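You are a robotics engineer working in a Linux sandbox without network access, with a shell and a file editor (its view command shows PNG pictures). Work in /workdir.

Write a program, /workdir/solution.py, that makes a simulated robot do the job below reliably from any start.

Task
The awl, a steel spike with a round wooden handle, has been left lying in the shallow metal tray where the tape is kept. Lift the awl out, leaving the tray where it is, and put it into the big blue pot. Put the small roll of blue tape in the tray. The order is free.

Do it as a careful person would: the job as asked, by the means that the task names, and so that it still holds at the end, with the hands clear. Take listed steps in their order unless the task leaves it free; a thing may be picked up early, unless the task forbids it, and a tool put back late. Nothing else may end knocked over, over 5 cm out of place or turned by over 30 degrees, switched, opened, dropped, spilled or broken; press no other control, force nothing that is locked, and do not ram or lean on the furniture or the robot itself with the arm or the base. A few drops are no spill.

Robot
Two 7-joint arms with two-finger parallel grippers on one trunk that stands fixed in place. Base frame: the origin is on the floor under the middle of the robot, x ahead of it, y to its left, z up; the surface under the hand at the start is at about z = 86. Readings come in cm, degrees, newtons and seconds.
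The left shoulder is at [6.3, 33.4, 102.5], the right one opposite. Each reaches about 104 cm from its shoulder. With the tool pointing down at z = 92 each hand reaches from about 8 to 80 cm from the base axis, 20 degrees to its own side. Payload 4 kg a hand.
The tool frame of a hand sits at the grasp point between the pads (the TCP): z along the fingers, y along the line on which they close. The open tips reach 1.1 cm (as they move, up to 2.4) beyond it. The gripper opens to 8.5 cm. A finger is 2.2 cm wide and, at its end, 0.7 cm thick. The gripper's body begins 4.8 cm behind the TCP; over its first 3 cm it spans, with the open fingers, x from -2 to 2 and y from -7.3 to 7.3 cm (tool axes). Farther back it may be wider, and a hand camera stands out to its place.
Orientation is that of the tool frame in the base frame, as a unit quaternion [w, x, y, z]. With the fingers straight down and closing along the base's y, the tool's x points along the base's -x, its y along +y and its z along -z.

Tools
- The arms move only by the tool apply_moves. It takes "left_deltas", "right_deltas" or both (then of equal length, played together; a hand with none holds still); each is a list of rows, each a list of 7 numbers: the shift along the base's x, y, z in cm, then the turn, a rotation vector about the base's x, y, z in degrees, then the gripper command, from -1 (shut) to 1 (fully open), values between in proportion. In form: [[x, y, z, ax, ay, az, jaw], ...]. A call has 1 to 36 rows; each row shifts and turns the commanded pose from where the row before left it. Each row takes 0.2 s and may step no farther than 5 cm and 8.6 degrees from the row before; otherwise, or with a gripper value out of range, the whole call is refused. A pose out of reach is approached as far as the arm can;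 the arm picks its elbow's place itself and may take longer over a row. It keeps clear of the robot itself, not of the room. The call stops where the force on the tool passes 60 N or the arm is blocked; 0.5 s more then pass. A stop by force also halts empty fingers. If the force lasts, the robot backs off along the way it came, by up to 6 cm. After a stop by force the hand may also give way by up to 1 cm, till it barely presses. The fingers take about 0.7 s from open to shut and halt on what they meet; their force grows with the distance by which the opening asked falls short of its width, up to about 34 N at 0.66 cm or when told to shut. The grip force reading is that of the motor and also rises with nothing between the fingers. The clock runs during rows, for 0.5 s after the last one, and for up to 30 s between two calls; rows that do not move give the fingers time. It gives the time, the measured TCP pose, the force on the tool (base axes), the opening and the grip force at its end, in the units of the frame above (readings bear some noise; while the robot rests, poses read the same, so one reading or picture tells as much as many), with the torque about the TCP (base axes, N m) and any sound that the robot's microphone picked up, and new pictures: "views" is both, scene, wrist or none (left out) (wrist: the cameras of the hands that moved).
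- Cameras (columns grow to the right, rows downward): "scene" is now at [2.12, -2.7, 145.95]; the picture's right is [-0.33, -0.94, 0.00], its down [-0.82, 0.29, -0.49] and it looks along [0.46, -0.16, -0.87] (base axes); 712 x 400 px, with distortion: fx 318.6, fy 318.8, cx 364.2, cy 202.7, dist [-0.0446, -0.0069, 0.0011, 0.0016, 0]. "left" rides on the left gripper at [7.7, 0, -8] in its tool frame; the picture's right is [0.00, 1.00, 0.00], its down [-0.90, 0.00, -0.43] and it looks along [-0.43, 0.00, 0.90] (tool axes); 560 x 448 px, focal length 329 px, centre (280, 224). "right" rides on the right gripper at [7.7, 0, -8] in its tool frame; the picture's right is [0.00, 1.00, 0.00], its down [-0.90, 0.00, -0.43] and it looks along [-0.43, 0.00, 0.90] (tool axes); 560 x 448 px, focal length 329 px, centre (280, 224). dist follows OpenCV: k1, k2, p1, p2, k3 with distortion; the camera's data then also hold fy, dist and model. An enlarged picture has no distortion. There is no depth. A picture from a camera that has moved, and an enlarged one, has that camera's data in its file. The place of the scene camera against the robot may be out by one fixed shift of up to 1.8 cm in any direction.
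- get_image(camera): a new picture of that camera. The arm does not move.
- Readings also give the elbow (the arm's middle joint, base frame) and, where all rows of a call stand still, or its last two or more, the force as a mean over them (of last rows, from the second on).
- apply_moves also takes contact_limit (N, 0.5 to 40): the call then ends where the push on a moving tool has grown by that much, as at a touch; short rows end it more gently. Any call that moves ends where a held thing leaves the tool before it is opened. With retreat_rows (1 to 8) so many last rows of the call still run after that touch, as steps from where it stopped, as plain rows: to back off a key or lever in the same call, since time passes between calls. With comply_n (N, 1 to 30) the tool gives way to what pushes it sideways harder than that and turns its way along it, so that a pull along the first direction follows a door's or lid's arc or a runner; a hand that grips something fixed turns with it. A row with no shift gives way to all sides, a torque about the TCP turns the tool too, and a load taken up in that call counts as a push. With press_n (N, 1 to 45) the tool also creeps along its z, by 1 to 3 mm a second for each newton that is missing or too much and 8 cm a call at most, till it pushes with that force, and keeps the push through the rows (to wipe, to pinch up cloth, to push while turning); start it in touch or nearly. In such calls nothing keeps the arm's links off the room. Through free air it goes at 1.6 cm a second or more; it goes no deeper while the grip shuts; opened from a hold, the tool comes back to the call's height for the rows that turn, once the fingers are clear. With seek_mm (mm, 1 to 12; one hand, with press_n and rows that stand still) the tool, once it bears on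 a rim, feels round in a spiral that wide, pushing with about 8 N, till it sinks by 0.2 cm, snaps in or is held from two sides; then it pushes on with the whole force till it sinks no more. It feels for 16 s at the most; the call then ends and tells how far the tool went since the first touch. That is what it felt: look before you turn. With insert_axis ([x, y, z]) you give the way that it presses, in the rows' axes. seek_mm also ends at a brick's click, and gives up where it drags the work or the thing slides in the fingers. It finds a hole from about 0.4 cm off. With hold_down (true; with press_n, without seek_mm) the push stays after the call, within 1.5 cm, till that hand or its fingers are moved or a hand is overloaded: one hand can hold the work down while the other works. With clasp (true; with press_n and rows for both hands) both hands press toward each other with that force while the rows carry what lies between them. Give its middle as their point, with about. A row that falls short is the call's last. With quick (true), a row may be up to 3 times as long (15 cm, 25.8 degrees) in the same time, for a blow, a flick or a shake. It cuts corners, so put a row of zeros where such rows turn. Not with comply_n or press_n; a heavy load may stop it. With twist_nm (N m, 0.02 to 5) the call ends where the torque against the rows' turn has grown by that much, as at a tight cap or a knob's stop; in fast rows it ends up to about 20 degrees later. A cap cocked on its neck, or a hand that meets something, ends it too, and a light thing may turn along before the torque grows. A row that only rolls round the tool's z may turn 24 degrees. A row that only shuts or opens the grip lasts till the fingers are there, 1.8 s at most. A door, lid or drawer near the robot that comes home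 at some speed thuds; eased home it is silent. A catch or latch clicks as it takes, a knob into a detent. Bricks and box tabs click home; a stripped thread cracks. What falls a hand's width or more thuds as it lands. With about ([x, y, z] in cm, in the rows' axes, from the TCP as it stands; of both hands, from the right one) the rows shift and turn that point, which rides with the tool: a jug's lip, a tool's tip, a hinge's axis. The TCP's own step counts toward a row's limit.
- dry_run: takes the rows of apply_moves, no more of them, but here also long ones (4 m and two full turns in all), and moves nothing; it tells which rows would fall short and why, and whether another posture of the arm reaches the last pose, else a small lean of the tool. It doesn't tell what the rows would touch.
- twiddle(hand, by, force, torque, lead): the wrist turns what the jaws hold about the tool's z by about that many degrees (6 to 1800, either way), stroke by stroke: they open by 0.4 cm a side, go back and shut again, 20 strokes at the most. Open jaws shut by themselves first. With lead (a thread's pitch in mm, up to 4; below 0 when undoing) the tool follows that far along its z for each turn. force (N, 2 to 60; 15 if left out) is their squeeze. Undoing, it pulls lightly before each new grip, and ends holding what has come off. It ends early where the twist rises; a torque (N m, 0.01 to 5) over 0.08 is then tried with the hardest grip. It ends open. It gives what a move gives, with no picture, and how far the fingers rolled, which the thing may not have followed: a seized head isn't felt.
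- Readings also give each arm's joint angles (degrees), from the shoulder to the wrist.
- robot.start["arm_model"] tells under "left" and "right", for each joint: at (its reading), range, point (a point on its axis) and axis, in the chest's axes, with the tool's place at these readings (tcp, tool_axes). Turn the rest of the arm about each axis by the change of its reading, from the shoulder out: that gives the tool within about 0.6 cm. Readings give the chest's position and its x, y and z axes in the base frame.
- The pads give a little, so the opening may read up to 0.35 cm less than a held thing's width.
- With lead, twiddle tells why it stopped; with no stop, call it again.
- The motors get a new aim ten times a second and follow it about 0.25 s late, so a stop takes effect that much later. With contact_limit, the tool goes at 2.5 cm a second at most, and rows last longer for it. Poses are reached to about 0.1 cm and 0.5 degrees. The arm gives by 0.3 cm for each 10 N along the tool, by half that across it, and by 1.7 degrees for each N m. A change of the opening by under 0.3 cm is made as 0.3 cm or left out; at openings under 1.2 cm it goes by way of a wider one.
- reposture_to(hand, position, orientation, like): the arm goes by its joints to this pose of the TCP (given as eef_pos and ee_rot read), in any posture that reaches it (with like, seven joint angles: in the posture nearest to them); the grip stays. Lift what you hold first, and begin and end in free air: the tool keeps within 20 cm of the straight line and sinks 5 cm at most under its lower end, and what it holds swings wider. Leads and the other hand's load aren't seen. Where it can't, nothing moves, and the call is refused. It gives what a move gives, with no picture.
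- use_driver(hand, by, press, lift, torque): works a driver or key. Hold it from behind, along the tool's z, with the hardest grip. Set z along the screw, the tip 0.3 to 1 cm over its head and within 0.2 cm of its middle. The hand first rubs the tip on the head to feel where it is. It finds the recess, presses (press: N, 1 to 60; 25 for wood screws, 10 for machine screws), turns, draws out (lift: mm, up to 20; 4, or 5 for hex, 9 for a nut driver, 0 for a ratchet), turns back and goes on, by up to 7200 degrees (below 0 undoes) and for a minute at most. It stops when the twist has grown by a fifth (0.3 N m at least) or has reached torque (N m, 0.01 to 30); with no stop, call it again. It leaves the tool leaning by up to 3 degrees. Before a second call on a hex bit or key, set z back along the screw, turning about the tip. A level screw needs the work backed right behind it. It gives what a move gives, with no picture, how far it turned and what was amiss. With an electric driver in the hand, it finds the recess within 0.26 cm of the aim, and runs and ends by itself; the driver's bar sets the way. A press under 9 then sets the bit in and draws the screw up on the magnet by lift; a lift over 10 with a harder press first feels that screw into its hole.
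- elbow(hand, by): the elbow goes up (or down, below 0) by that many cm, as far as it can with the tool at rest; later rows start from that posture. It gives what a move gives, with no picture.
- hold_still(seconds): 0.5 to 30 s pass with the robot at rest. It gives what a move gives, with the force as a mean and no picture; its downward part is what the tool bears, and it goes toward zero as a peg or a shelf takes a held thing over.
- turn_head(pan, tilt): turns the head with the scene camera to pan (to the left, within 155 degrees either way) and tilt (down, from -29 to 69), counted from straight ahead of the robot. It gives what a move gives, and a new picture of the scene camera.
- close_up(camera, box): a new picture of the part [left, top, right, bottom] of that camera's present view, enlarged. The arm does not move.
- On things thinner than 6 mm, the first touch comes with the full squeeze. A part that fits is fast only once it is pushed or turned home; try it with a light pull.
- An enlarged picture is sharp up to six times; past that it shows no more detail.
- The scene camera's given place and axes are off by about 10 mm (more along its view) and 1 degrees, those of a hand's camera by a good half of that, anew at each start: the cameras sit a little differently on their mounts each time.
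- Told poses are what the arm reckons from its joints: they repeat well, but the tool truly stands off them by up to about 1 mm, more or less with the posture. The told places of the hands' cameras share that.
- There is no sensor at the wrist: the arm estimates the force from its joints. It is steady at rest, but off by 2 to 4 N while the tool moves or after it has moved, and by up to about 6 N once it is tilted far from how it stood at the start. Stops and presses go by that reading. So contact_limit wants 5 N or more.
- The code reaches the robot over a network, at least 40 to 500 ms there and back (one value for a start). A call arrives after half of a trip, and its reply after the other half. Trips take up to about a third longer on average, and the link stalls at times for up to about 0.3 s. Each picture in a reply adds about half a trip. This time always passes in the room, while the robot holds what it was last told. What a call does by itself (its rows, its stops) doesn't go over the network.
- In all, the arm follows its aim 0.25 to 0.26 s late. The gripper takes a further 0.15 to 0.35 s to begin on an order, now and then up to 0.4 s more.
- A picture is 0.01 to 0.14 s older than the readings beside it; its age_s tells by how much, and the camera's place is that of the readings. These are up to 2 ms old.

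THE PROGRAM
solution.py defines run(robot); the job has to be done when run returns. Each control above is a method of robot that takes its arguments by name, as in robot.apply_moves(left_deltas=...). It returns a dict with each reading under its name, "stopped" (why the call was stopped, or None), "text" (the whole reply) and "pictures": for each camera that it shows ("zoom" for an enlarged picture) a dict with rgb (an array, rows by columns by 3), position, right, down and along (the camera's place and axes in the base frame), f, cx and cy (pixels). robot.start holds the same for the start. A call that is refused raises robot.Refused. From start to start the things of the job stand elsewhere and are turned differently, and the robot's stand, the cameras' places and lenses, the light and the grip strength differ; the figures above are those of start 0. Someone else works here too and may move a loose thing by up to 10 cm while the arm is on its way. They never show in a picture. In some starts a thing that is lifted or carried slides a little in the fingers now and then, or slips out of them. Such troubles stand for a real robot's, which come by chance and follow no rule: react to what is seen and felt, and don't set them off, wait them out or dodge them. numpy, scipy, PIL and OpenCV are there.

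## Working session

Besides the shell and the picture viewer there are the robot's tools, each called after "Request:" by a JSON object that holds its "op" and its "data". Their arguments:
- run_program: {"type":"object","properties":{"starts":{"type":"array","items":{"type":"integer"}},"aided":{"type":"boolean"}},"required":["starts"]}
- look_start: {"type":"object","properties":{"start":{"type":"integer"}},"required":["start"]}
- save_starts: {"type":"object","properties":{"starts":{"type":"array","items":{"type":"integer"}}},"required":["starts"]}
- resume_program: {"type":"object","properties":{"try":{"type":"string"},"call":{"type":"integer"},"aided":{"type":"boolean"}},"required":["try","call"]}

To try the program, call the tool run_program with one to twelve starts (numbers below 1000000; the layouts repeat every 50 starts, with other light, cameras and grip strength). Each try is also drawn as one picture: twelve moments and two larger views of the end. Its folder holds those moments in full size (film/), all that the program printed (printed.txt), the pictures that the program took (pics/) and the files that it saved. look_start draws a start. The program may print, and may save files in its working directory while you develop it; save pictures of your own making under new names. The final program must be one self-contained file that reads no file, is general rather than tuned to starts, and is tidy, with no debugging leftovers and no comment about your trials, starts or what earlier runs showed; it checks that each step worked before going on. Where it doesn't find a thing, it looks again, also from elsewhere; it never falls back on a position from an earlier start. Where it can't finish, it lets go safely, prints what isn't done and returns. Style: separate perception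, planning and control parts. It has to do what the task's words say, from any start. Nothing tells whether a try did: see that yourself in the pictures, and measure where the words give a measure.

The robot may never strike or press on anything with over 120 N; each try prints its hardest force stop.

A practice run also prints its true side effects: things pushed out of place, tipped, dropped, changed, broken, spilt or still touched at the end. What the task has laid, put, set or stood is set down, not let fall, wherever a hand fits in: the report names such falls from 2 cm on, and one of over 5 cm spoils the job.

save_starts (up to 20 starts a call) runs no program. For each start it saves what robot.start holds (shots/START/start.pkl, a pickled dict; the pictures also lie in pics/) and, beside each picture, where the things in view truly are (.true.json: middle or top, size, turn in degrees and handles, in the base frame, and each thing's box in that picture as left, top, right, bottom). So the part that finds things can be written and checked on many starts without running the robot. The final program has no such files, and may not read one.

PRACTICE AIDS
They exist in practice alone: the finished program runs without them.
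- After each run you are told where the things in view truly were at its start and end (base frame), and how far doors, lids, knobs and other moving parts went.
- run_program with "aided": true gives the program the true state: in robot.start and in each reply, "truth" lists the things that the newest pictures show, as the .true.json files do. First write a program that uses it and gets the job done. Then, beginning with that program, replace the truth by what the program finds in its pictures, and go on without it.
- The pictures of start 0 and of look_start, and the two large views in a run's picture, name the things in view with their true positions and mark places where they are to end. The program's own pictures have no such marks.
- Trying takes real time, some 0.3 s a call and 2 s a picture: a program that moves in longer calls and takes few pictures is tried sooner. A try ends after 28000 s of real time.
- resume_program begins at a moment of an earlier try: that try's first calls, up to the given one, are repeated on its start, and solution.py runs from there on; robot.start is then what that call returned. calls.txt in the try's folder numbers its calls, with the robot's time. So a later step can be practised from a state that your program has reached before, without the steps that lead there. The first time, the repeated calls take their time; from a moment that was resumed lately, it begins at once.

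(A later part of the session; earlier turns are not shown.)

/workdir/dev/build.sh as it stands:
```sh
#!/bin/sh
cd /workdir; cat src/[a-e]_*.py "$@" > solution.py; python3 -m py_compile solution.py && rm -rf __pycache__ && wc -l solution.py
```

```bash
cd /workdir && cat src/c_planning.py && cat src/d_control.py
```

```text
# ======================================================================================
# Planning
# ======================================================================================

LOOK_HEIGHT = 17.0  # of the TCP over the bench, to look and to travel: the fingers clear the pot
HOVER_HEIGHT = 3.5  # over a grasp, for the last look
CARRY_HEIGHT = 4.8
FLOOR_GAP = 0.22  # left under the finger tips
RELEASE_SLACK = 1.0
MOST_STRAIN = 8.0
Grasp = namedtuple("Grasp", "cost tool opening width hold")  # hold: the thing's pose in the tool frame
Placing = namedtuple("Placing", "cost thing tool")


class ArmModel:
    """One arm with its elbow straight over the line from shoulder to wrist."""

    def __init__(self, start, side):
        model = start["arm_model"][side]
        points = np.array(model["point"])
        self.sign = 1.0 if side == "left" else -1.0
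        self.shoulder = np.array([*points[0, :2], points[1, 2]]) + start["chest position"]
        self.upper, self.fore, self.hand = np.linalg.norm(np.diff([*points[[1, 3, 5]], model["tcp"]], axis=0), axis=1)
        self.limits = np.array(model["range"])

    def wrist(self, tool):
        return tool.p - self.hand * tool.R[:, 2] - self.shoulder

    def joints(self, tool):
        wrist = self.wrist(tool)
        span, upper, fore = np.linalg.norm(wrist), self.upper, self.fore
        bend, lift = np.degrees(np.arccos(np.clip([(span ** 2 - upper ** 2 - fore ** 2) / (2 * upper * fore),
                                                   (span ** 2 + upper ** 2 - fore ** 2) / (2 * upper * span)], -1, 1)))
        pitch = angle_between(UP, wrist) - lift
        R = (turn(azimuth(wrist) * UP) @ turn([0.0, pitch + bend, 0.0])).T @ tool.R * [-1.0, -1.0, 1.0]
        roll, flex, spin = azimuth(R[:, 2]), angle_between(UP, R[:, 2]), azimuth([-R[2, 0], R[2, 1]])
        return np.array([-self.sign * azimuth(wrist), pitch, 0.0, bend, self.sign * roll, flex, self.sign * spin])

    def strain(self, tool):
        """0 for an easy pose; it grows as a joint nears its limit or the wrist nears the shoulder's axis."""
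        joints = self.joints(tool)
        room = np.minimum(joints - self.limits[:, 0], self.limits[:, 1] - joints) / [60, 40, 40, 30, 60, 25, 60]
        room = np.append(room, (np.linalg.norm(self.wrist(tool)[:2]) - 10.0) / 15.0)
        return float(np.sum((2.0 * np.maximum(1.0 - room, 0.0)) ** 3) / 2.0)

    def unwound(self, tool):
        """The tool's lean and yaw, with the yaw counted so that the wrist can turn straight from one to another."""
        lean, yaw = lean_and_yaw(tool)
        middle = azimuth(self.wrist(tool)) + 180.0 * self.sign
        return np.append(lean, middle + wrap(yaw - middle))

    def between(self, start, end, step, turn_step, about=(0.0, 0.0, 0.0)):
        """Poses up to end, in which the tool's point about goes straight."""
        first, change = self.unwound(start), self.unwound(end) - self.unwound(start)
        line = np.array([start.apply(about), end.apply(about)])
        length = np.linalg.norm(line[1] - line[0]) + np.radians(np.linalg.norm(change)) * np.linalg.norm(about)
        count = int(max(length / step, 1.15 * np.linalg.norm(change) / turn_step)) + 1
        poses = []
        for share in np.arange(1, count + 1) / count:
            angles = first + share * change
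            R = turn(angles[:3]) @ turn(angles[3] * UP) @ TOOL_DOWN
            poses.append(Pose(line[0] + share * (line[1] - line[0]) - R @ about, R))
        return poses

    def easy_yaw(self, point):
        return azimuth(point - self.shoulder) + 130.0 * self.sign


@lru_cache(maxsize=None)
def hand_faces(opening):
    return np.array([ConvexHull(part, qhull_options="QJ").equations for part in hand_parts(opening)])


def clearance(tool, opening, cloud):
    """How far the hand keeps from a cloud of points; below zero where it would strike them."""
    faces, points = hand_faces(round(opening, 1)), tool.local(cloud)
    points = points[np.all(np.abs(points[:, :2]) < 11.0, axis=1)]
    return float((faces[..., :3] @ points.T + faces[..., 3:]).max(1).min(initial=5.0))


def obstacles(world, without):
    return np.vstack([pose.apply(SURFACES[name]) for name, pose in world.poses.items() if pose and name != without])


def floor_gap(world, tool, opening):
    """The height of the hand's lowest corner over the bench or the tray's floor."""
    corners = tool.apply(hand_parts(round(opening, 1)))
    return float(np.min(corners[..., 2] - world.bench_z - TRAY_FLOOR * world.over_tray(corners)))


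def tightness(room, wanted):
    """The cost of having less room than wanted."""
    return 3.0 * max(1.0 - room / wanted, 0.0) ** 2


def look_pose(world, point, yaw, height=LOOK_HEIGHT):
    return pointing_down([*point[:2], world.bench_z + height], yaw)


def park_pose(model, bench_z):
    return pointing_down([30.0, 44.0 * model.sign, bench_z + 28.0], 130.0 * model.sign)


def calibration_poses(model, bench_z):
    poses = []
    for y, height, yaw, lean in ((24.0, 26.0, 50.0, 20.0), (28.0, 24.0, 140.0, -12.0)):
        tool = pointing_down([38.0, y * model.sign, bench_z + height], yaw * model.sign)
        poses.append(tool.then(Pose(np.zeros(3), turn([0.0, lean, 0.0]))))
    return poses


def grasp_of(world, model, thing, frame, width, slack, depth, cloud):
    """The grasp whose finger tips reach up to depth beyond the frame's origin, or None if it has no room."""
    tool = frame.shifted((depth - finger_reach(width)) * frame.R[:, 2])
    lack = max(FLOOR_GAP - floor_gap(world, tool, width), 0.0) / max(-frame.R[2, 2], 0.1)
    tool = tool.shifted(-lack * frame.R[:, 2])
    opening = min(width + 2.0 * slack, FULL_OPENING)
    hold = tool.inverse().then(thing)
    off_centre = abs(hold.p[1])
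    room = min(clearance(tool, opening, cloud), (opening - width) / 2.0 - off_centre)
    if depth - lack < 0.3 or room < 0.1:
        return None
    cost = tightness(room, 1.0) + tightness(depth - lack, 0.9) + model.strain(tool)
    return Grasp(cost, tool, opening, width, hold.shifted([0.0, -hold.p[1], 0.0]))


def level_across(direction):
    return unit(np.cross(UP, direction))


def awl_grasps(world, model):
    """Ways to take the awl: best by its thick part, the hand leaning towards the butt; else nearer the ferrule."""
    awl, cloud = world.poses["awl"], obstacles(world, "awl")
    along = awl.R[:, 0]
    level = Pose(awl.p, np.column_stack([along, level_across(along), np.cross(along, level_across(along))]))
    grasps = []
    for station, lean, roll, flip in product((0.0, -1.0, 2.2, 4.3), (13.0, 24.0, 0.0), (0.0, -15.0, 15.0, -30.0, 30.0), (0.0, 180.0)):
        rolled = level.then(Pose(np.zeros(3), turn([roll, 0.0, 0.0])))
        frame = rolled.then(Pose(np.array([station, 0.0, 0.0]), turn([0.0, -lean, 0.0]) @ turn(flip * UP) @ TOOL_DOWN))
        if model.strain(frame) > MOST_STRAIN:
            continue
        width = 2.0 * handle_radius(np.clip(0.25, station - 1.0, station + 1.0))
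        for slack, bias in ((1.2, 0.0), (0.55, 0.0), (0.55, 0.2), (0.55, -0.2), (0.35, 0.0)):
            grasp = grasp_of(world, model, rolled, frame.shifted(bias * rolled.R[:, 1]), width, slack, 1.0, cloud)
            if grasp:
                oddness = abs(lean - 13.0) / 20.0 + abs(roll) / 20.0 + flip / 180.0 + 0.5 * abs(station) + 6.0 * (station > 1.0)
                grasps.append(grasp._replace(cost=grasp.cost + oddness))
    return sorted(grasps, key=lambda grasp: grasp.cost)


def tape_grasps(world, model, views):
    """Ways to take the tape across its outside, the fingers coming down on bare bench."""
    tape, cloud = world.poses["tape"], obstacles(world, "tape")
    normal = tape.R[:, 2] * (1.0 if tape.R[2, 2] >= 0.0 else -1.0)
    tilt = swing(UP, normal) if angle_between(UP, normal) > 6.0 else np.zeros(3)
    footprint = np.array(list(product(np.linspace(-1.4, 1.4, 5), np.linspace(3.9, 6.0, 4), [0.0])))
    grasps = []
    for yaw, lean in product(range(0, 360, 15), (0.0, -20.0, 20.0, -45.0, 45.0)):
        thing = Pose(tape.p, turn(tilt) @ turn(yaw * UP))
        frame = thing.then(Pose(np.zeros(3), turn([0.0, lean, 0.0]) @ TOOL_DOWN))
        slant = angle_between(-UP, frame.R[:, 2])
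        if slant > 50.0 or model.strain(frame) > MOST_STRAIN:
            continue
        ground = upright(*tape.p[:2], world.bench_z, yaw)
        clutter = max(roughness(views, ground.apply(footprint * [1.0, side, 1.0])) for side in (1.0, -1.0))
        for slack in (1.15, 0.5):
            grasp = grasp_of(world, model, thing, frame, 2.0 * TAPE_RADIUS, slack, 1.2, cloud)
            if grasp:
                grasps.append(grasp._replace(cost=grasp.cost + (slant + abs(lean)) / 15.0 + 8.0 * max(clutter - 0.15, 0.0)))
    return sorted(grasps, key=lambda grasp: grasp.cost)


def spots_in_pot(pot, yaw_now):
    """The awl standing aslant, its point just over the floor and its butt close to the rim; as (cost, pose)."""
    for slant in (38.0, 32.0, 26.0):
        rest = awl_pose(np.zeros(3), 0.0, slant - 90.0)
        rest = rest.shifted(-rest.apply([AWL_POINT, 0.0, 0.0]))
        offset = -rest.apply(HANDLE_POINTS)[:, 0].min() - (POT_RADIUS - POT_WALL - 0.5)
        for yaw in range(0, 360, 15):
            yield (abs(wrap(yaw - yaw_now)) / 90.0 + (38.0 - slant) / 12.0,
                   upright(*pot.p, yaw).then(rest.shifted([offset, 0.0, POT_FLOOR + 0.35])))


def spots_in_tray(tray, name):
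    """The tape flat in the middle, or the awl lengthwise with its spike on the rim; as (cost, pose)."""
    if name == "tape":
        for yaw, skew in product((90.0, 270.0), (0.0, -15.0, 15.0)):
            yield abs(skew) / 10.0, tray.then(upright(0.0, 0.0, TRAY_FLOOR + TAPE_HEIGHT / 2.0, yaw + skew))
    else:
        for yaw in (0.0, 180.0):
            yield 0.0, tray.then(awl_pose((TRAY_FLOOR + AWL_RADIUS) * UP - heading(yaw), yaw, 7.2))


def placings(world, model, name, vessel, tool_now, hold, width):
    """Ways to set a held thing down in the pot or the tray that leave the opened hand room, cheapest first."""
    if vessel == "pot":
        spots = spots_in_pot(world.poses["pot"], azimuth(tool_now.then(hold).R[:, 0]))
    else:
        spots = spots_in_tray(world.poses["tray"], name)
    cloud, opening, found = obstacles(world, name), width + RELEASE_SLACK, []
    for cost, thing in spots:
        tool = thing.then(hold.inverse())
        strain = model.strain(tool)
        room = clearance(tool, opening, cloud) if strain < MOST_STRAIN else 0.0
        if room > 0.1 and floor_gap(world, tool, width) > -0.3:
            found.append(Placing(cost + tightness(room, 0.8) + strain, thing, tool))
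    return sorted(found, key=lambda placing: placing.cost)


def carrying_way(world, model, tool, name, hold, placing):
    """From here to straight above a placing: low, but rising over the pot wherever it comes near it."""
    load = np.vstack([hold.apply(SURFACES[name]), *hand_parts(FULL_OPENING)])
    lowest = load[placing.tool.apply(load)[:, 2].argmin()]
    above = placing.tool.shifted((world.bench_z + CARRY_HEIGHT - placing.tool.apply(lowest)[2]) * UP)
    pot, way = world.poses["pot"], []
    for pose in [tool] + model.between(tool, above, 2.0, 6.0, lowest):
        points = pose.apply(load)
        least = np.full(len(points), world.bench_z + CARRY_HEIGHT)
        if pot:
            distance = np.maximum(np.linalg.norm((points - pot.p)[:, :2], axis=1) - POT_RADIUS - 2.0, 0.0)
            least = np.maximum(least, world.bench_z + POT_HEIGHT + 1.5 - 2.0 * distance)
        way.append(pose.shifted(max(np.max(least - points[:, 2]), 0.0) * UP))
    return way


# ======================================================================================
# Control
# ======================================================================================

HEAD_HOME = (0.0, 52.0)
TOUCH_FORCE = 7.0
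MOST_ROWS = 36
Load = namedtuple("Load", "name hold trail")  # hold: its pose in the tool frame; trail: the tool's poses since the grasp


class Setback(Exception):
    """A step did not work."""


class Rig:
    """The robot, its latest readings and its cameras."""

    def __init__(self, robot):
        self.robot, self.readings = robot, dict(robot.start)
        self.bench_z = NOMINAL_BENCH_Z
        self.cameras = {"scene": Camera(3.0), "left": Camera(1.0), "right": Camera(1.0)}
        self.arms = {side: Arm(self, side) for side in ("left", "right")}

    def call(self, control, **arguments):
        try:
            reply = getattr(self.robot, control)(**arguments)
        except self.robot.Refused as refusal:
            raise Setback(f"{control} was refused: {refusal}") from refusal
        self.readings.update(reply)
        return reply

    def view(self, name, reply):
        if name in self.arms:
            screens = self.arms[name].solids[:6]
        else:
            screens = np.concatenate([arm.solids for arm in self.arms.values()])
        return View(reply["pictures"][name], self.cameras[name], self.bench_z, screens)

    def look(self, *names):
        return [self.view(name, self.call("get_image", camera=name)) for name in names]

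    def turn_head(self, pan, tilt):
        return self.view("scene", self.call("turn_head", pan=pan, tilt=tilt))


class Arm:
    """One arm: every motion is checked, and a failed one raises Setback."""

    def __init__(self, rig, side):
        self.rig, self.side = rig, side
        self.model = ArmModel(rig.readings, side)
        self.asked_opening = FULL_OPENING
        self.load = None

    @property
    def tool(self):
        w, x, y, z = self.rig.readings[f"{self.side}_ee_rot"]
        return Pose(np.array(self.rig.readings[f"{self.side}_eef_pos"], float), Rotation.from_quat([x, y, z, w]).as_matrix())

    @property
    def opening(self):
        return float(self.rig.readings[f"{self.side}_gripper_width"])

    @property
    def yaw(self):
        return lean_and_yaw(self.tool)[1]

    @property
    def solids(self):
        return self.tool.apply(hand_parts(round(self.opening, 1)))

    def is_at(self, pose):
        return np.linalg.norm(self.tool.p - pose.p) < 0.6 and np.linalg.norm(turn_vector(self.tool.R @ pose.R.T)) < 3.0

    def rows(self, way, step, turn_step):
        poses = [self.tool]
        for pose in way:
            poses += self.model.between(poses[-1], pose, step, turn_step)
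        jaw = 2.0 * self.asked_opening / FULL_OPENING - 1.0
        return [[*map(float, b.p - a.p), *map(float, turn_vector(b.R @ a.R.T)), jaw] for a, b in zip(poses, poses[1:])]

    def can_follow(self, way):
        rows = self.rows(way[::-(len(way) // 12 + 1)][::-1], 25.0, 45.0)[:MOST_ROWS]
        return "fall short" not in self.rig.call("dry_run", **{f"{self.side}_deltas": rows})["text"]

    def play(self, rows, **options):
        """Play rows; tells whether they ran to their end."""
        for first in range(0, len(rows), MOST_ROWS):
            reply = self.rig.call("apply_moves", **{f"{self.side}_deltas": rows[first:first + MOST_ROWS]}, **options)
            if self.load and ("left the tool" in (reply["stopped"] or "") or self.opening < 0.6):
                name, self.load = self.load.name, None
                raise Setback(f"the {name} slipped out of the fingers")
            if reply["stopped"]:
                return False
        return True

    def move(self, *way, step=3.0):
        finished = self.play(self.rows(way, step, 7.0))
        if self.load:
            self.load.trail.extend(way[:np.argmin([np.linalg.norm(pose.p - self.tool.p) for pose in way]) + 1])
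        if not (finished and self.is_at(way[-1])):
            raise Setback(f"the {self.side} hand did not get where it was sent")

    def feel_towards(self, pose, step=0.4):
        """Go gently to pose, stopping at a touch; gives how far short of it the hand ends."""
        self.play(self.rows([pose], step, 3.0), contact_limit=TOUCH_FORCE)
        return float(np.linalg.norm(pose.p - self.tool.p))

    def set_opening(self, opening):
        self.asked_opening = float(np.clip(opening, 0.0, FULL_OPENING))
        self.play([[0.0] * 6 + [2.0 * self.asked_opening / FULL_OPENING - 1.0]] * 3)

    def release(self, opening):
        self.load = None
        self.set_opening(opening)
        if self.opening < opening - 0.5:
            raise Setback("the fingers did not open")

    def put_back(self):
        """Take the load back along the way it came and set it down where it was."""
        origin, *trail = self.load.trail
        self.move(*trail[::-1], origin.shifted(2.5 * UP), step=2.0)
        self.feel_towards(origin)
        self.release(self.opening + RELEASE_SLACK)

    def reposture(self, pose):
        """Go by the joints to a high pose, with the elbow up and room to turn either way."""
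        x, y, z, w = Rotation.from_matrix(pose.R).as_quat()
        self.rig.call("reposture_to", hand=self.side, position=pose.p.tolist(), orientation=[*map(float, (w, x, y, z))],
                      like=self.model.joints(pose).tolist())
        if not self.is_at(pose):
            raise Setback(f"the {self.side} arm did not change its posture")

    def rise(self):
        """Come straight up out of whatever the hand is in, to the height of travel."""
        tool, height = self.tool, self.rig.bench_z + LOOK_HEIGHT
        if tool.p[2] < height - 0.5:
            clear = tool.shifted(min(4.0, height - tool.p[2]) * UP)
            self.move(clear, pointing_down([*tool.p[:2], height], self.yaw), step=2.0)

    def travel(self, pose):
        """Take the empty hand to a high pose, and open it on the way."""
        self.rise()
        self.asked_opening = FULL_OPENING
        if self.can_follow([pose]):
            self.move(pose, step=4.0)
        else:
            high = self.rig.bench_z + LOOK_HEIGHT + 8.0
            self.move(self.tool.shifted(max(high - self.tool.p[2], 0.0) * UP))
            self.reposture(pose.shifted(max(high - pose.p[2], 0.0) * UP))
            self.move(pose)

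    @property
    def is_parked(self):
        return self.is_at(park_pose(self.model, self.rig.bench_z))

    def park(self):
        if not self.is_parked:
            self.travel(park_pose(self.model, self.rig.bench_z))
```

```bash
cd /workdir && cat src/e_job.py && cat dev/hook.py && cat dev/show.py && cat dev/lib.py
```

```text
# ======================================================================================
# The job
# ======================================================================================

ATTEMPTS = 6
DESTINATIONS = {"awl": "pot", "tape": "tray"}
OTHER_HEAD_ANGLES = ((-30.0, 58.0), (30.0, 58.0))
SEARCH_SPOTS = [np.array([x, y, 0.0]) for y, x in product((-12.0, -36.0, 12.0, 36.0), (33.0, 53.0))]


class Job:
    def __init__(self, robot):
        self.rig = Rig(robot)
        self.world = World(self.rig.bench_z)
        self.lost_near = []

    # ---- Looking --------------------------------------------------------------------------

    def get_ready(self):
        """Calibrate the cameras while the arms go to their parking places."""
        views = self.rig.look(*self.rig.arms)
        for side, arm in self.rig.arms.items():
            first, second = calibration_poses(arm.model, self.rig.bench_z)
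            arm.reposture(first)
            views += self.rig.look(side)
            arm.move(second, step=4.0)
            views += self.rig.look(side)
            arm.park()
        views.append(self.rig.turn_head(*HEAD_HOME))
        self.rig.bench_z, agreeing = calibrate(views)
        self.world.bench_z = self.rig.bench_z
        if min(agreeing.values()) < 100:
            raise Setback("the cameras' views of the bench do not agree")

    def bring_up(self, arm, pose):
        """Take one hand to a high pose, with the other out of its way."""
        for other in self.rig.arms.values():
            if other is not arm:
                other.park()
        arm.travel(pose)

    def look_down_at(self, point, towards):
        """A view of a point from above, by the hand nearest to the point towards if that is easy for it."""
        poses = {arm: look_pose(self.world, point, arm.model.easy_yaw(point), LOOK_HEIGHT + 6.0)
                 for arm in self.rig.arms.values()}
        arm = min(poses, key=lambda arm: arm.model.strain(poses[arm])
                  + flat_distance((point + towards) / 2.0, arm.model.shoulder) / 10.0)
        self.bring_up(arm, poses[arm])
        return self.rig.look(arm.side)

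    def search(self, name, views):
        """Find a thing in these views or else from other places."""
        if self.world.observe(name, views):
            return
        for angles in OTHER_HEAD_ANGLES:
            found = self.world.observe(name, [self.rig.turn_head(*angles)])
            self.rig.turn_head(*HEAD_HOME)
            if found:
                return
        if not any(self.world.observe(name, self.look_down_at(spot, spot)) for spot in SEARCH_SPOTS):
            raise Setback(f"the {name} was not found")

    def search_awl(self, views):
        """Find the awl with a hand camera, going first where it is likely; tells whether it is in the pot."""
        world = self.world
        if world.sees_awl_in_pot(views):
            return True
        glimpse = find_awl(views, world.bench_z, None)
        likely = ([glimpse.pose.p] if glimpse else []) + self.lost_near + [world.poses["tray"].p, world.poses["pot"].p]
        for spot in likely + SEARCH_SPOTS:
            close = self.look_down_at(spot, world.poses["pot"].p)
            if world.sees_awl_in_pot(close):
                return True
            if world.observe("awl", close):
                return False
        raise Setback("the awl was not found")

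    def survey(self, *needed):
        """With both hands out of the way, find the things needed and note the others that show."""
        for arm in self.rig.arms.values():
            arm.park()
        views = self.rig.look("scene")
        for name in ("pot", "tray", "tape"):
            if name in needed:
                self.search(name, views)
            else:
                self.world.observe(name, views)
        return views

    def follow(self, arm, name):
        """Look at a thing again from head and hand, and at the hand's load; gives the thing's shift and the views."""
        before = self.world.poses[name]
        for _ in range(3):
            views = self.rig.look("scene", arm.side)
            if arm.load:
                self.locate_load(arm, views)
            if self.world.observe(name, views):
                return self.world.poses[name].p - before.p, views
        raise Setback(f"the {name} went out of sight")

    def locate_load(self, arm, views):
        fit = find_in_hand(views, arm.load.name, arm.tool.then(arm.load.hold))
        if fit:
            arm.load = arm.load._replace(hold=arm.tool.inverse().then(fit.pose))
        for view in views:
            view.hide(arm.tool.then(arm.load.hold).apply(HANDLE_POINTS if arm.load.name == "awl" else TAPE_POINTS))

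    # ---- Taking ---------------------------------------------------------------------------

    def grasps(self, arm, name, views):
        """The arm's best few grasps of a thing, counting in the cost of putting it in its place afterwards."""
        world, model, rated = self.world, arm.model, []
        options = awl_grasps(world, model) if name == "awl" else tape_grasps(world, model, views)
        for grasp in options[:8]:
            onward = placings(world, model, name, DESTINATIONS[name], grasp.tool, grasp.hold, grasp.width)
            turning = abs(model.unwound(grasp.tool)[3] - model.unwound(arm.tool)[3])
            rated.append(grasp._replace(cost=grasp.cost + turning / 200.0 + (onward[0].cost if onward else 10.0)))
        return sorted(rated, key=lambda grasp: grasp.cost)

    def choose_arm(self, name, views):
        options = [(grasp.cost + flat_distance(grasp.tool.p, arm.model.shoulder) / 30.0, arm, grasp)
                   for arm in self.rig.arms.values() for grasp in self.grasps(arm, name, views)[:1]]
        if not options:
            raise Setback(f"there is no room to take the {name}")
        return min(options, key=lambda option: option[0])[1:]

    def close_in(self, name, views):
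        """Bring an open hand just over a thing, following it if it is moved meanwhile."""
        def overhead(grasp):
            return look_pose(self.world, grasp.tool.p, lean_and_yaw(grasp.tool)[1])

        def way_to(grasp):
            return [overhead(grasp), grasp.tool.shifted(HOVER_HEIGHT * UP)]

        for _ in range(6):
            arm, grasp = self.choose_arm(name, views)
            self.bring_up(arm, overhead(grasp))
            shift, views = self.follow(arm, name)
            if np.linalg.norm(shift) > 3.0:
                continue
            self.world.observe("tray", views)
            grasp = next((g for g in self.grasps(arm, name, views) if arm.can_follow([*way_to(g), g.tool])), None)
            if grasp is None:
                raise Setback(f"the {name} is out of reach")
            arm.asked_opening = grasp.opening
            arm.move(*way_to(grasp))
            shift, views = self.follow(arm, name)
            if np.linalg.norm(shift[:2]) < 0.5:
                return arm, grasp._replace(tool=grasp.tool.shifted(shift * [1.0, 1.0, 0.0]))
        raise Setback(f"the {name} did not stay in one place")

    def take(self, name, views):
        arm, grasp = self.close_in(name, views)
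        arm.move(grasp.tool.shifted((HOVER_HEIGHT - 0.5) * UP))
        short = arm.feel_towards(grasp.tool)
        if short > 0.6:
            raise Setback(f"the fingers met something on their way to the {name}")
        arm.set_opening(0.0)
        if abs(arm.opening - grasp.width) > 0.55:
            arm.release(grasp.opening)
            raise Setback(f"the fingers missed the {name}")
        arm.load = Load(name, grasp.hold.shifted(arm.tool.local(grasp.tool.p) * [1.0, 0.0, 1.0]), [arm.tool])
        self.world.poses[name] = None
        arm.move(arm.tool.shifted(CARRY_HEIGHT * UP), step=1.5)
        return arm

    # ---- Setting down ---------------------------------------------------------------------

    def plan_set_down(self, arm, vessel):
        """A placing that the arm can reach and the way to straight above it, or None."""
        name, hold = arm.load.name, arm.load.hold
        for placing in placings(self.world, arm.model, name, vessel, arm.tool, hold, arm.opening)[:6]:
            way = carrying_way(self.world, arm.model, arm.tool, name, hold, placing)
            if arm.can_follow([*way, placing.tool]):
                return placing, way
        return None

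    def lower(self, arm, vessel, placing):
        """Go down in stages, looking before each; tells whether the load has come to its place."""
        thing, tool = placing.thing, placing.tool
        for height in (3.5, 0.0) if vessel == "pot" else (-0.15,):
            thing = thing.shifted(self.follow(arm, vessel)[0])
            aimed, tool = tool, thing.then(arm.load.hold.inverse())
            if np.linalg.norm(tool.p - aimed.p) > 1.0 or np.linalg.norm(turn_vector(tool.R @ aimed.R.T)) > 8.0:
                return False
            arm.move(tool.shifted((arm.tool.p[2] - tool.p[2]) * UP))
            if arm.feel_towards(tool.shifted(height * UP)) > 0.8:
                return False
        return True

    def set_down(self, arm, vessel):
        """Set the load down in the pot or the tray; tells whether that can be done as it is held."""
        for _ in range(6):
            plan = self.plan_set_down(arm, vessel)
            if plan is None:
                return False
            placing, way = plan
            arm.move(*way, step=2.5)
            if self.lower(arm, vessel, placing):
                arm.release(arm.opening + RELEASE_SLACK)
                arm.move(arm.tool.shifted(-3.0 * arm.tool.R[:, 2]), step=1.5)
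                return True
            arm.move(arm.tool.shifted((way[-1].p[2] - arm.tool.p[2]) * UP), step=1.5)
        raise Setback(f"the {arm.load.name} would not go into the {vessel}")

    # ---- The steps ------------------------------------------------------------------------

    def awl_into_pot(self):
        views = self.survey("pot", "tray")
        if not self.search_awl(views):
            arm = self.take("awl", views)
            if not self.set_down(arm, "pot"):
                self.set_down(arm, "tray")
                raise Setback("the awl had to be laid down for a better grip")
            pot = self.world.poses["pot"].p
            if not self.world.sees_awl_in_pot(self.look_down_at(pot, arm.model.shoulder)):
                raise Setback("the awl does not show in the pot")
        self.world.poses["awl"] = None

    def tape_into_tray(self):
        views = self.survey("tray", "tape")
        if self.world.tape_lies_in_tray():
            return
        if self.world.observe("awl", views) and self.world.over_tray(self.world.poses["awl"].p):
            raise Setback("the awl is still in the tray")
        if not self.set_down(self.take("tape", views), "tray"):
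            raise Setback("the tray is out of reach")
        self.survey("tray", "tape")
        if not self.world.tape_lies_in_tray():
            raise Setback("the tape does not lie flat in the tray")

    def clear_hands(self):
        """Put back what is held and park both hands."""
        for arm in self.rig.arms.values():
            if arm.load:
                arm.put_back()
            arm.park()

    def persist(self, step):
        """Try a step until it works; gives None then, else what went wrong last."""
        trouble = None
        for _ in range(ATTEMPTS):
            try:
                if trouble:
                    self.clear_hands()
                step()
                return None
            except Setback as setback:
                trouble = str(setback)
                print(f"Trying again: {trouble}.")
                self.lost_near = [arm.tool.p for arm in self.rig.arms.values() if not arm.is_parked]
        return trouble


def run(robot):
    job = Job(robot)
    unready = job.persist(job.get_ready)
    troubles = {"the awl is not in the pot": unready or job.persist(job.awl_into_pot),
                "the tape is not in the tray": unready or job.persist(job.tape_into_tray),
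                "the hands are not clear": job.persist(job.clear_hands)}
    for what, trouble in troubles.items():
        if trouble:
            print(f"Not done: {what} ({trouble}).")
    if not any(troubles.values()):
        print("Done: the awl is in the pot and the tape lies in the tray.")


# ---- development hook ----
import pickle, sys, traceback, time as _time
_LOG, _NOTES = [], []
def _note(*a): _NOTES.append((len(_LOG), ' '.join(str(x) for x in a)))
_call = Rig.call
def _logged(self, control, **arguments):
    stack = [f.name for f in traceback.extract_stack()[:-1] if f.name not in ('run', '_run', '<module>', '<listcomp>', '<genexpr>', 'persist', 'play', '_logged', 'w')]
    k = max([i for i, n in enumerate(stack) if n in ('get_ready', 'awl_into_pot', 'tape_into_tray', 'clear_hands')] or [0])
    try: reply = _call(self, control, **arguments)
    except Setback as e: _note('REFUSED', control, e); raise
    _LOG.append(dict(control=control, args=arguments, stack=stack[k:], reply=reply, readings={k: v for k, v in self.readings.items() if k not in ('pictures', 'text', 'truth')}))
    return reply
Rig.call = _logged
def _f(p): return np.round(p, 2).tolist()
def _spy_finder(name, finder):
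    def w(views, z, expected):
        t = _time.process_time(); fit = finder(views, z, expected)
        _note('find', name, len(views), fit and (_f(fit.pose.p), 'x', _f(fit.pose.R[:, 2 if name == 'tape' else 0]), 's%.2f v%.2f' % fit[1:]), '%.1fs' % (_time.process_time() - t)); return fit
    return w
for _n in list(World.FINDERS): World.FINDERS[_n] = _spy_finder(_n, World.FINDERS[_n])
_fih = find_in_hand
def find_in_hand(views, name, expected):
    fit = _fih(views, name, expected); e = fit and expected.inverse().then(fit.pose)
    _note('in hand', name, fit and (_f(fit.pose.apply([4.0 * (name == 'awl'), 0, 0])), 'shift', _f(e.p), 'turn', np.round(turn_vector(e.R)).tolist(), 's%.2f v%.2f' % fit[1:])); return fit
_cal = calibrate
def calibrate(views):
    out = _cal(views); _note('cal', round(out[0], 2), list(out[1].values())); return out
_print = print
def print(*a): _note('PRINT', *a); _print(*a)
_Job = Job
class Job(_Job):
    def __init__(self, robot): super().__init__(robot); globals()['_JOB'] = self
_run = run
def run(robot):
    try: _run(robot)
    finally:
        pickle.dump(dict(start=robot.start, log=_LOG, notes=_NOTES, z=_JOB.rig.bench_z, cams={c: (v.mount, v.bench_colour) for c, v in _JOB.rig.cameras.items()}), open('log.pkl', 'wb'))
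import pickle,sys,numpy as np
np.set_printoptions(suppress=True,precision=1,linewidth=200)
def show(run,lo=0,hi=999,brief=False):
    D=pickle.load(open(f'/workdir/runs/{run}/log.pkl','rb')); notes=D['notes']; last={}
    for i,e in enumerate(D['log']+[None]):
        for n,t in notes:
            if n==i and lo<=i<=hi: print('      ',t)
        if e is None or not lo<=i<=hi: continue
        r=e['reply']; R=e['readings']; s='%d %s %s'%(i+1,e['control'][:9],'>'.join(e['stack'][1:]))
        side='left' if 'left_deltas' in e['args'] or e['args'].get('hand')=='left' else 'right'
        if e['control'] in('apply_moves','reposture_to'): s+=' t%.1f %s %s w%.2f F%s q%s %s'%(R['time'],side[0],np.array(R[side+'_eef_pos']),R[side+'_gripper_width'],np.round(R[side+'_ft_force']).astype(int),np.round(R[side+'_joint angles']).astype(int),r['stopped'] or '')
        elif e['control']=='dry_run':
            if 'every row' in r['text']: continue
            s+=' '+r['text'][:150]
        else: s='%d look %s'%(i+1,e['args'].get('camera',''))
        for t in r.get('truth',[]):
            if 'centre' in t and t['name'] in('awl','slop pot','insulating tape','scrap tray'):
                v=(t['centre'],t['yaw'],t['tilt'])
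                if last.get(t['name'])!=v and 'pictures' in r and r['pictures']: s+=' [%s %s %s %s]'%(t['name'].split()[-1],*v); last[t['name']]=v
        print(s)
if __name__=='__main__': show(sys.argv[1],*map(int,sys.argv[2:]))
import pickle,glob,numpy as np,cv2,time,sys
for _f in sorted(glob.glob('/workdir/src/[a-e]_*.py')): exec(compile(open(_f).read(),_f,'exec'))
def tool_of(r,side):
    w,x,y,z=r[side+'_ee_rot']; return Pose(np.array(r[side+'_eef_pos'],float),Rotation.from_quat([x,y,z,w]).as_matrix())
def mkview(r,c,cams,z=86.0):
    parts=lambda s,n:list(tool_of(r,s).apply(hand_parts(r[s+'_gripper_width'])[:n]))
    return View(r['pictures'][c],cams[c],z,parts('left',10)+parts('right',10) if c=='scene' else parts(c,6))
def truth(r): return {t['name']:t for t in r.get('truth',[]) if 'centre' in t}
def draw(view,items,zoom=1):
    im=np.clip(view.rgb*(0.6+0.4*view.clear[...,None]),0,255).astype('u1')[...,::-1].copy()
    if zoom!=1: im=cv2.resize(im,None,fx=zoom,fy=zoom)
    for pose,pts in items:
        P,_=outline(view,pose,pts)
        for u in view.project(pose.apply(P)): cv2.circle(im,tuple(np.round((u+.5)*zoom-.5).astype(int)),1,(0,255,0),-1)
        if pts is HANDLE_POINTS:
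            for u in view.project(pose.apply(SPIKE_POINTS[::3])): cv2.circle(im,tuple(np.round((u+.5)*zoom-.5).astype(int)),1,(0,0,255),-1)
    return im
def tile(ims,nc,out='/workdir/dev/t.png'):
    h=max(i.shape[0] for i in ims); w=max(i.shape[1] for i in ims); M=np.zeros((h*((len(ims)+nc-1)//nc),w*nc,3),'u1')
    for k,i in enumerate(ims): M[k//nc*h:k//nc*h+i.shape[0],k%nc*w:k%nc*w+i.shape[1]]=i
    cv2.imwrite(out,M)
def cm(a,lo,hi): return cv2.applyColorMap(np.clip((a-lo)/(hi-lo)*255,0,255).astype('u1'),cv2.COLORMAP_TURBO)
def show_edges(v,pose,contours_of,size=400,span=9,maps=()):
    c=v.project(pose.apply([3,0,0]) if contours_of is awl_contours else pose.p); k=size/(2*span*v.scale_at(pose.p)); k=max(k,1.6)
    M=np.array([[k,0,size/2-k*c[0]],[0,k,size/2-k*c[1]]]); out=[]
    for base in [np.clip(v.rgb*(0.7+0.3*v.clear[...,None])*1.3,0,255).astype('u1')[...,::-1].copy()]+list(maps):
        im=cv2.warpAffine(base,M,(size,size))
        for con in contours_of(v,pose):
            e=find_edges(v,pose,con,0); u=v.project(pose.apply(con.points)); m=((u-e.pixels)*con.normals).sum(1)
            for p,f,s,mm in zip(u,e.found,e.seen,m):
                col=(128,128,128) if not s else (0,0,255) if not f else (0,255,0) if abs(mm)<1.2+0.06*v.scale_at(pose.p) else (0,255,255)
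                cv2.circle(im,tuple(np.round(M@[*p,1]).astype(int)),1,col,-1)
        out.append(im)
    return out
```

```bash
cd /workdir && dev/build.sh dev/hook.py && ls runs && cat runs/007_start5/printed.txt && ls runs/007_start5 && head -5 runs/007_start5/calls.txt
```

```text
1323 solution.py
003_start0
004_start0
005_start1
006_start1
006_start11
006_start2
006_start3
006_start4
006_start5
006_start6
006_start7
006_start8
006_start9
007_start5
Done: the awl is in the pot and the tape lies in the tray.
calls.txt
film
film.png
log.pkl
pics
printed.txt
solution.py
1 0.1 s get_image
2 0.4 s get_image
3 3.2 s reposture_to
4 3.5 s get_image
5 7.4 s apply_moves
```

Request:
{"op": "run_program", "data": {"starts": [0,1,2,3,4,6,7,8], "aided": true}}

```text
start 0: the program ran to its end; ended at 108 s after 83 calls; force stops 0; side effects: none; picture: runs/008_start0/film.png
truly, at the start (base frame, cm): awl middle [39.6, 7.0, 88.1], turned -91.0 degrees; slop pot middle [39.8, -41.7, 91.0], turned 35.0 degrees; insulating tape middle [33.8, 27.6, 86.9], turned 28.0 degrees; scrap tray top [39.0, 10.0, 86.4], turned -90.0 degrees; scrap tray middle [39.0, 10.0, 87.1], turned -90.0 degrees; wire brush middle [54.6, 3.0, 87.8], turned -87.0 degrees; mixing cup middle [62.0, -31.0, 89.0], turned -90.0 degrees; stirring stick middle [59.0, -41.0, 86.1], turned -15.0 degrees; middle bench drawer middle [45.1, 4.0, 73.9], slid to 0.0 (shut 0.0, open 33.0)
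truly, at the end (base frame, cm): awl middle [39.9, -41.8, 91.2], turned -101.0 degrees; slop pot middle [39.8, -41.9, 91.0], turned 35.0 degrees; insulating tape middle [38.8, 10.1, 87.3], turned 14.0 degrees; scrap tray top [39.0, 10.0, 86.4], turned -90.0 degrees; water jug middle [62.0, -57.0, 93.2], turned 10.0 degrees; stirring stick middle [59.0, -41.0, 86.1], turned -15.0 degrees; foam offcut middle [51.0, 66.0, 86.5], turned -90.0 degrees; foam offcut middle [55.0, 61.9, 86.5], turned -90.0 degrees; right bench drawer middle [45.1, -44.7, 73.9], slid to 0.0 (shut 0.0, open 33.0); mixing cup middle [62.0, -31.0, 89.0], turned -90.0 degrees; left bench drawer middle [45.1, 52.7, 73.9], slid to 0.0 (shut 0.0, open 33.0); scrap tray middle [39.0, 10.0, 87.1], turned -90.0 degrees; sand pot middle [66.5, 47.5, 89.0], turned -90.0 degrees
truly, parts that move: middle bench drawer slides from 0 (shut) to 330 (open) mm: 0 at the start, 0 to 0 on the way, 0 at the end; left bench drawer slides from 0 (shut) to 330 (open) mm: 0 at the start, 0 to 0 on the way, 0 at the end; right bench drawer slides from 0 (shut) to 330 (open) mm: 0 at the start, 0 to 0 on the way, 0 at the end
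Done: the awl is in the pot and the tape lies in the tray.

start 1: the program ran to its end; ended at 148 s after 83 calls; force stops 0; side effects: none; picture: runs/008_start1/film.png
truly, at the start (base frame, cm): awl middle [39.6, 2.0, 88.1], turned -91.0 degrees; slop pot middle [38.8, -35.2, 91.0], turned 116.0 degrees; insulating tape middle [35.1, 19.2, 86.9], turned -106.0 degrees; scrap tray top [39.0, 5.0, 86.4], turned -90.0 degrees; scrap tray middle [39.0, 5.0, 87.1], turned -90.0 degrees; wire brush middle [54.6, -2.0, 87.8], turned -87.0 degrees; mixing cup middle [62.0, -36.0, 89.0], turned -90.0 degrees; middle bench drawer middle [45.1, -1.0, 73.9], slid to 0.0 (shut 0.0, open 33.0); stirring stick middle [59.0, -46.0, 86.1], turned -15.0 degrees; sponge middle [70.0, 19.0, 87.6]
truly, at the end (base frame, cm): awl middle [38.9, -35.1, 91.1], turned -116.0 degrees; slop pot middle [38.8, -35.2, 91.0], turned 116.0 degrees; insulating tape middle [39.1, 5.0, 87.3], turned -91.0 degrees; scrap tray top [39.0, 5.0, 86.4], turned -90.0 degrees; foam offcut middle [51.0, 61.0, 86.5], turned -90.0 degrees; foam offcut middle [55.0, 56.9, 86.5], turned -90.0 degrees; stirring stick middle [59.0, -46.0, 86.1], turned -15.0 degrees; mixing cup middle [62.0, -36.0, 89.0], turned -90.0 degrees; water jug middle [62.0, -62.0, 93.2], turned 10.0 degrees; foam offcut middle [55.0, 65.0, 86.5], turned -90.0 degrees; left bench drawer middle [45.1, 47.7, 73.9], slid to 0.0 (shut 0.0, open 33.0); right bench drawer middle [45.1, -49.7, 73.9], slid to 0.0 (shut 0.0, open 33.0); sand pot middle [66.5, 42.5, 89.0], turned -90.0 degrees
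truly, parts that move: middle bench drawer slides from 0 (shut) to 330 (open) mm: 0 at the start, 0 to 0 on the way, 0 at the end; left bench drawer slides from 0 (shut) to 330 (open) mm: 0 at the start, 0 to 0 on the way, 0 at the end; right bench drawer slides from 0 (shut) to 330 (open) mm: 0 at the start, 0 to 0 on the way, 0 at the end
Done: the awl is in the pot and the tape lies in the tray.

start 2: the program ran to its end; ended at 124 s after 74 calls; force stops 0; side effects: none; picture: runs/008_start2/film.png
truly, at the start (base frame, cm): awl middle [39.6, 7.0, 88.1], turned -91.0 degrees; slop pot middle [42.1, -22.9, 91.0], turned -99.0 degrees; insulating tape middle [38.7, 22.5, 86.9], turned -159.0 degrees; scrap tray top [39.0, 10.0, 86.4], turned -90.0 degrees; scrap tray middle [39.0, 10.0, 87.1], turned -90.0 degrees; wire brush middle [54.6, 3.0, 87.8], turned -87.0 degrees; sponge middle [70.0, 24.0, 87.6]; blue mop brush middle [71.4, 6.0, 86.8], turned -86.0 degrees; middle bench drawer middle [45.1, 4.0, 73.9], slid to 0.0 (shut 0.0, open 33.0)
truly, at the end (base frame, cm): awl middle [42.1, -23.0, 91.2], turned -91.0 degrees; slop pot middle [42.1, -23.1, 91.0], turned -98.0 degrees; insulating tape middle [38.9, 10.0, 87.3], turned -130.0 degrees; scrap tray top [39.0, 10.0, 86.4], turned -90.0 degrees; water jug middle [62.0, -57.0, 93.2], turned 10.0 degrees; stirring stick middle [59.0, -41.0, 86.1], turned -15.0 degrees; foam offcut middle [51.0, 66.0, 86.5], turned -90.0 degrees; foam offcut middle [55.0, 61.9, 86.5], turned -90.0 degrees; right bench drawer middle [45.1, -44.7, 73.9], slid to 0.0 (shut 0.0, open 33.0); mixing cup middle [62.0, -31.0, 89.0], turned -90.0 degrees; left bench drawer middle [45.1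, 52.7, 73.9], slid to 0.0 (shut 0.0, open 33.0); scrap tray middle [39.0, 10.0, 87.1], turned -90.0 degrees; sand pot middle [66.5, 47.5, 89.0], turned -90.0 degrees
truly, parts that move: middle bench drawer slides from 0 (shut) to 330 (open) mm: 0 at the start, 0 to 0 on the way, 0 at the end; left bench drawer slides from 0 (shut) to 330 (open) mm: 0 at the start, 0 to 0 on the way, 0 at the end; right bench drawer slides from 0 (shut) to 330 (open) mm: 0 at the start, 0 to 0 on the way, 0 at the end
Done: the awl is in the pot and the tape lies in the tray.

start 3: the program ran to its end; ended at 104 s after 74 calls; force stops 0; side effects: none; picture: runs/008_start3/film.png
truly, at the start (base frame, cm): awl middle [44.6, 7.0, 88.1], turned -91.0 degrees; slop pot middle [46.6, -33.0, 91.0], turned -169.0 degrees; insulating tape middle [57.8, 39.5, 86.9], turned -125.0 degrees; scrap tray top [44.0, 10.0, 86.4], turned -90.0 degrees; scrap tray middle [44.0, 10.0, 87.1], turned -90.0 degrees; wire brush middle [59.6, 3.0, 87.8], turned -87.0 degrees
truly, at the end (base frame, cm): awl middle [46.7, -33.1, 91.2], turned -94.0 degrees; slop pot middle [46.6, -33.2, 91.0], turned -169.0 degrees; insulating tape middle [44.0, 10.0, 87.3], turned -155.0 degrees; scrap tray top [44.0, 10.0, 86.4], turned -90.0 degrees; foam offcut middle [56.0, 66.0, 86.5], turned -90.0 degrees; water jug middle [67.0, -57.0, 93.2], turned 10.0 degrees; stirring stick middle [64.0, -41.0, 86.1], turned -15.0 degrees; foam offcut middle [60.0, 61.9, 86.5], turned -90.0 degrees; right bench drawer middle [50.1, -44.7, 73.9], slid to 0.0 (shut 0.0, open 33.0)
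truly, parts that move: middle bench drawer slides from 0 (shut) to 330 (open) mm: 0 at the start, 0 to 0 on the way, 0 at the end; right bench drawer slides from 0 (shut) to 330 (open) mm: 0 at the start, 0 to 0 on the way, 0 at the end; left bench drawer slides from 0 (shut) to 330 (open) mm: 0 at the start, 0 to 0 on the way, 0 at the end
Done: the awl is in the pot and the tape lies in the tray.

start 4: the program ran to its end; ended at 148 s after 102 calls; force stops 0; side effects: none; picture: runs/008_start4/film.png
truly, at the start (base frame, cm): awl middle [44.6, 2.0, 88.1], turned -91.0 degrees; slop pot middle [46.1, -30.4, 91.0], turned 177.0 degrees; insulating tape middle [32.3, 20.0, 86.9], turned -3.0 degrees; scrap tray top [44.0, 5.0, 86.4], turned -90.0 degrees; scrap tray middle [44.0, 5.0, 87.1], turned -90.0 degrees; mixing cup middle [67.0, -36.0, 89.0], turned -90.0 degrees; wire brush middle [59.6, -2.0, 87.8], turned -87.0 degrees
truly, at the end (base frame, cm): awl middle [46.0, -30.7, 91.2], turned -95.0 degrees; slop pot middle [46.0, -30.9, 91.0], turned 177.0 degrees; insulating tape middle [44.0, 5.2, 87.3], turned -3.0 degrees; scrap tray top [44.0, 5.0, 86.4], turned -90.0 degrees; foam offcut middle [56.0, 61.0, 86.5], turned -90.0 degrees; foam offcut middle [60.0, 56.9, 86.5], turned -90.0 degrees; stirring stick middle [64.0, -46.0, 86.1], turned -15.0 degrees; left bench drawer middle [50.1, 47.7, 73.9], slid to 0.0 (shut 0.0, open 33.0)
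truly, parts that move: left bench drawer slides from 0 (shut) to 330 (open) mm: 0 at the start, 0 to 0 on the way, 0 at the end; right bench drawer slides from 0 (shut) to 330 (open) mm: 0 at the start, 0 to 0 on the way, 0 at the end; middle bench drawer slides from 0 (shut) to 330 (open) mm: 0 at the start, 0 to 0 on the way, 0 at the end
Done: the awl is in the pot and the tape lies in the tray.

start 6: the program ran to its end; ended at 103 s after 83 calls; force stops 0; side effects: none; picture: runs/008_start6/film.png
truly, at the start (base frame, cm): awl middle [44.6, 2.0, 88.1], turned -91.0 degrees; slop pot middle [43.4, -16.6, 91.0], turned 23.0 degrees; insulating tape middle [40.0, 35.3, 86.9], turned 50.0 degrees; scrap tray top [44.0, 5.0, 86.4], turned -90.0 degrees; scrap tray middle [44.0, 5.0, 87.1], turned -90.0 degrees; wire brush middle [59.6, -2.0, 87.8], turned -87.0 degrees; sponge middle [75.0, 19.0, 87.6]
truly, at the end (base frame, cm): awl middle [43.3, -16.7, 91.2], turned -88.0 degrees; slop pot middle [43.4, -16.8, 91.0], turned 23.0 degrees; insulating tape middle [44.0, 4.9, 87.3], turned 109.0 degrees; scrap tray top [44.0, 5.0, 86.4], turned -90.0 degrees; foam offcut middle [56.0, 61.0, 86.5], turned -90.0 degrees; foam offcut middle [60.0, 56.9, 86.5], turned -90.0 degrees; stirring stick middle [64.0, -46.0, 86.1], turned -15.0 degrees; left bench drawer middle [50.1, 47.7, 73.9], slid to 0.0 (shut 0.0, open 33.0)
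truly, parts that move: left bench drawer slides from 0 (shut) to 330 (open) mm: 0 at the start, 0 to 0 on the way, 0 at the end; right bench drawer slides from 0 (shut) to 330 (open) mm: 0 at the start, 0 to 0 on the way, 0 at the end; middle bench drawer slides from 0 (shut) to 330 (open) mm: 0 at the start, 0 to 0 on the way, 0 at the end
Done: the awl is in the pot and the tape lies in the tray.

start 7: the program ran to its end; ended at 127 s after 100 calls; force stops 0; side effects: none; picture: runs/008_start7/film.png
truly, at the start (base frame, cm): awl middle [44.6, 2.0, 88.1], turned -91.0 degrees; slop pot middle [37.6, -27.3, 91.0], turned -129.0 degrees; insulating tape middle [43.6, 37.8, 86.9], turned -166.0 degrees; scrap tray top [44.0, 5.0, 86.4], turned -90.0 degrees; scrap tray middle [44.0, 5.0, 87.1], turned -90.0 degrees; wire brush middle [59.6, -2.0, 87.8], turned -87.0 degrees; sponge middle [75.0, 19.0, 87.6]
truly, at the end (base frame, cm): awl middle [37.7, -27.3, 91.2], turned -86.0 degrees; slop pot middle [37.6, -27.4, 91.0], turned -129.0 degrees; insulating tape middle [44.0, 5.0, 87.3], turned -122.0 degrees; scrap tray top [44.0, 5.0, 86.4], turned -90.0 degrees; foam offcut middle [56.0, 61.0, 86.5], turned -90.0 degrees; foam offcut middle [60.0, 56.9, 86.5], turned -90.0 degrees; stirring stick middle [64.0, -46.0, 86.1], turned -15.0 degrees
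truly, parts that move: left bench drawer slides from 0 (shut) to 330 (open) mm: 0 at the start, 0 to 0 on the way, 0 at the end; right bench drawer slides from 0 (shut) to 330 (open) mm: 0 at the start, 0 to 0 on the way, 0 at the end; middle bench drawer slides from 0 (shut) to 330 (open) mm: 0 at the start, 0 to 0 on the way, 0 at the end
Done: the awl is in the pot and the tape lies in the tray.

start 8: the program ran to its end; ended at 95 s after 73 calls; force stops 0; side effects: none; picture: runs/008_start8/film.png
truly, at the start (base frame, cm): awl middle [34.6, -3.0, 88.1], turned -91.0 degrees; slop pot middle [24.8, -38.6, 91.0], turned -177.0 degrees; insulating tape middle [26.6, 31.5, 86.9], turned -114.0 degrees; scrap tray top [34.0, 0.0, 86.4], turned -90.0 degrees; scrap tray middle [34.0, 0.0, 87.1], turned -90.0 degrees; wire brush middle [49.6, -7.0, 87.8], turned -87.0 degrees; sponge middle [65.0, 14.0, 87.6]; blue mop brush middle [66.4, -4.0, 86.8], turned -86.0 degrees; mixing cup middle [57.0, -41.0, 89.0], turned -90.0 degrees; middle bench drawer middle [40.1, -6.0, 73.9], slid to 0.0 (shut 0.0, open 33.0); green paint brush middle [79.0, -3.1, 86.6], turned -126.0 degrees; craft mat middle [78.8, 0.4, 86.1], turned -90.0 degrees
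truly, at the end (base frame, cm): awl middle [24.8, -38.6, 91.2], turned -97.0 degrees; slop pot middle [24.8, -38.7, 91.0], turned -178.0 degrees; insulating tape middle [26.6, 31.5, 86.9], turned -114.0 degrees; scrap tray top [34.0, 0.0, 86.4], turned -90.0 degrees; foam offcut middle [46.0, 56.0, 86.5], turned -90.0 degrees; foam offcut middle [50.0, 51.9, 86.5], turned -90.0 degrees; mixing cup middle [57.0, -41.0, 89.0], turned -90.0 degrees; stirring stick middle [54.0, -51.0, 86.1], turned -15.0 degrees; foam offcut middle [50.0, 60.0, 86.5], turned -90.0 degrees; water jug middle [57.0, -67.0, 93.2], turned 10.0 degrees; sand pot middle [61.5, 37.5, 89.0], turned -90.0 degrees; left bench drawer middle [40.1, 42.7, 73.9], slid to 0.0 (shut 0.0, open 33.0); right bench drawer middle [40.1, -54.7, 73.9], slid to 0.0 (shut 0.0, open 33.0)
truly, parts that move: middle bench drawer slides from 0 (shut) to 330 (open) mm: 0 at the start, 0 to 0 on the way, 0 at the end; left bench drawer slides from 0 (shut) to 330 (open) mm: 0 at the start, 0 to 0 on the way, 0 at the end; right bench drawer slides from 0 (shut) to 330 (open) mm: 0 at the start, 0 to 0 on the way, 0 at the end
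Trying again: reposture_to was refused: it found no way there; nothing moved.
Trying again: reposture_to was refused: it found no way there; nothing moved.
Trying again: reposture_to was refused: it found no way there; nothing moved.
Trying again: reposture_to was refused: it found no way there; nothing moved.
Trying again: reposture_to was refused: it found no way there; nothing moved.
Trying again: reposture_to was refused: it found no way there; nothing moved.
Not done: the tape is not in the tray (reposture_to was refused: it found no way there; nothing moved).
```

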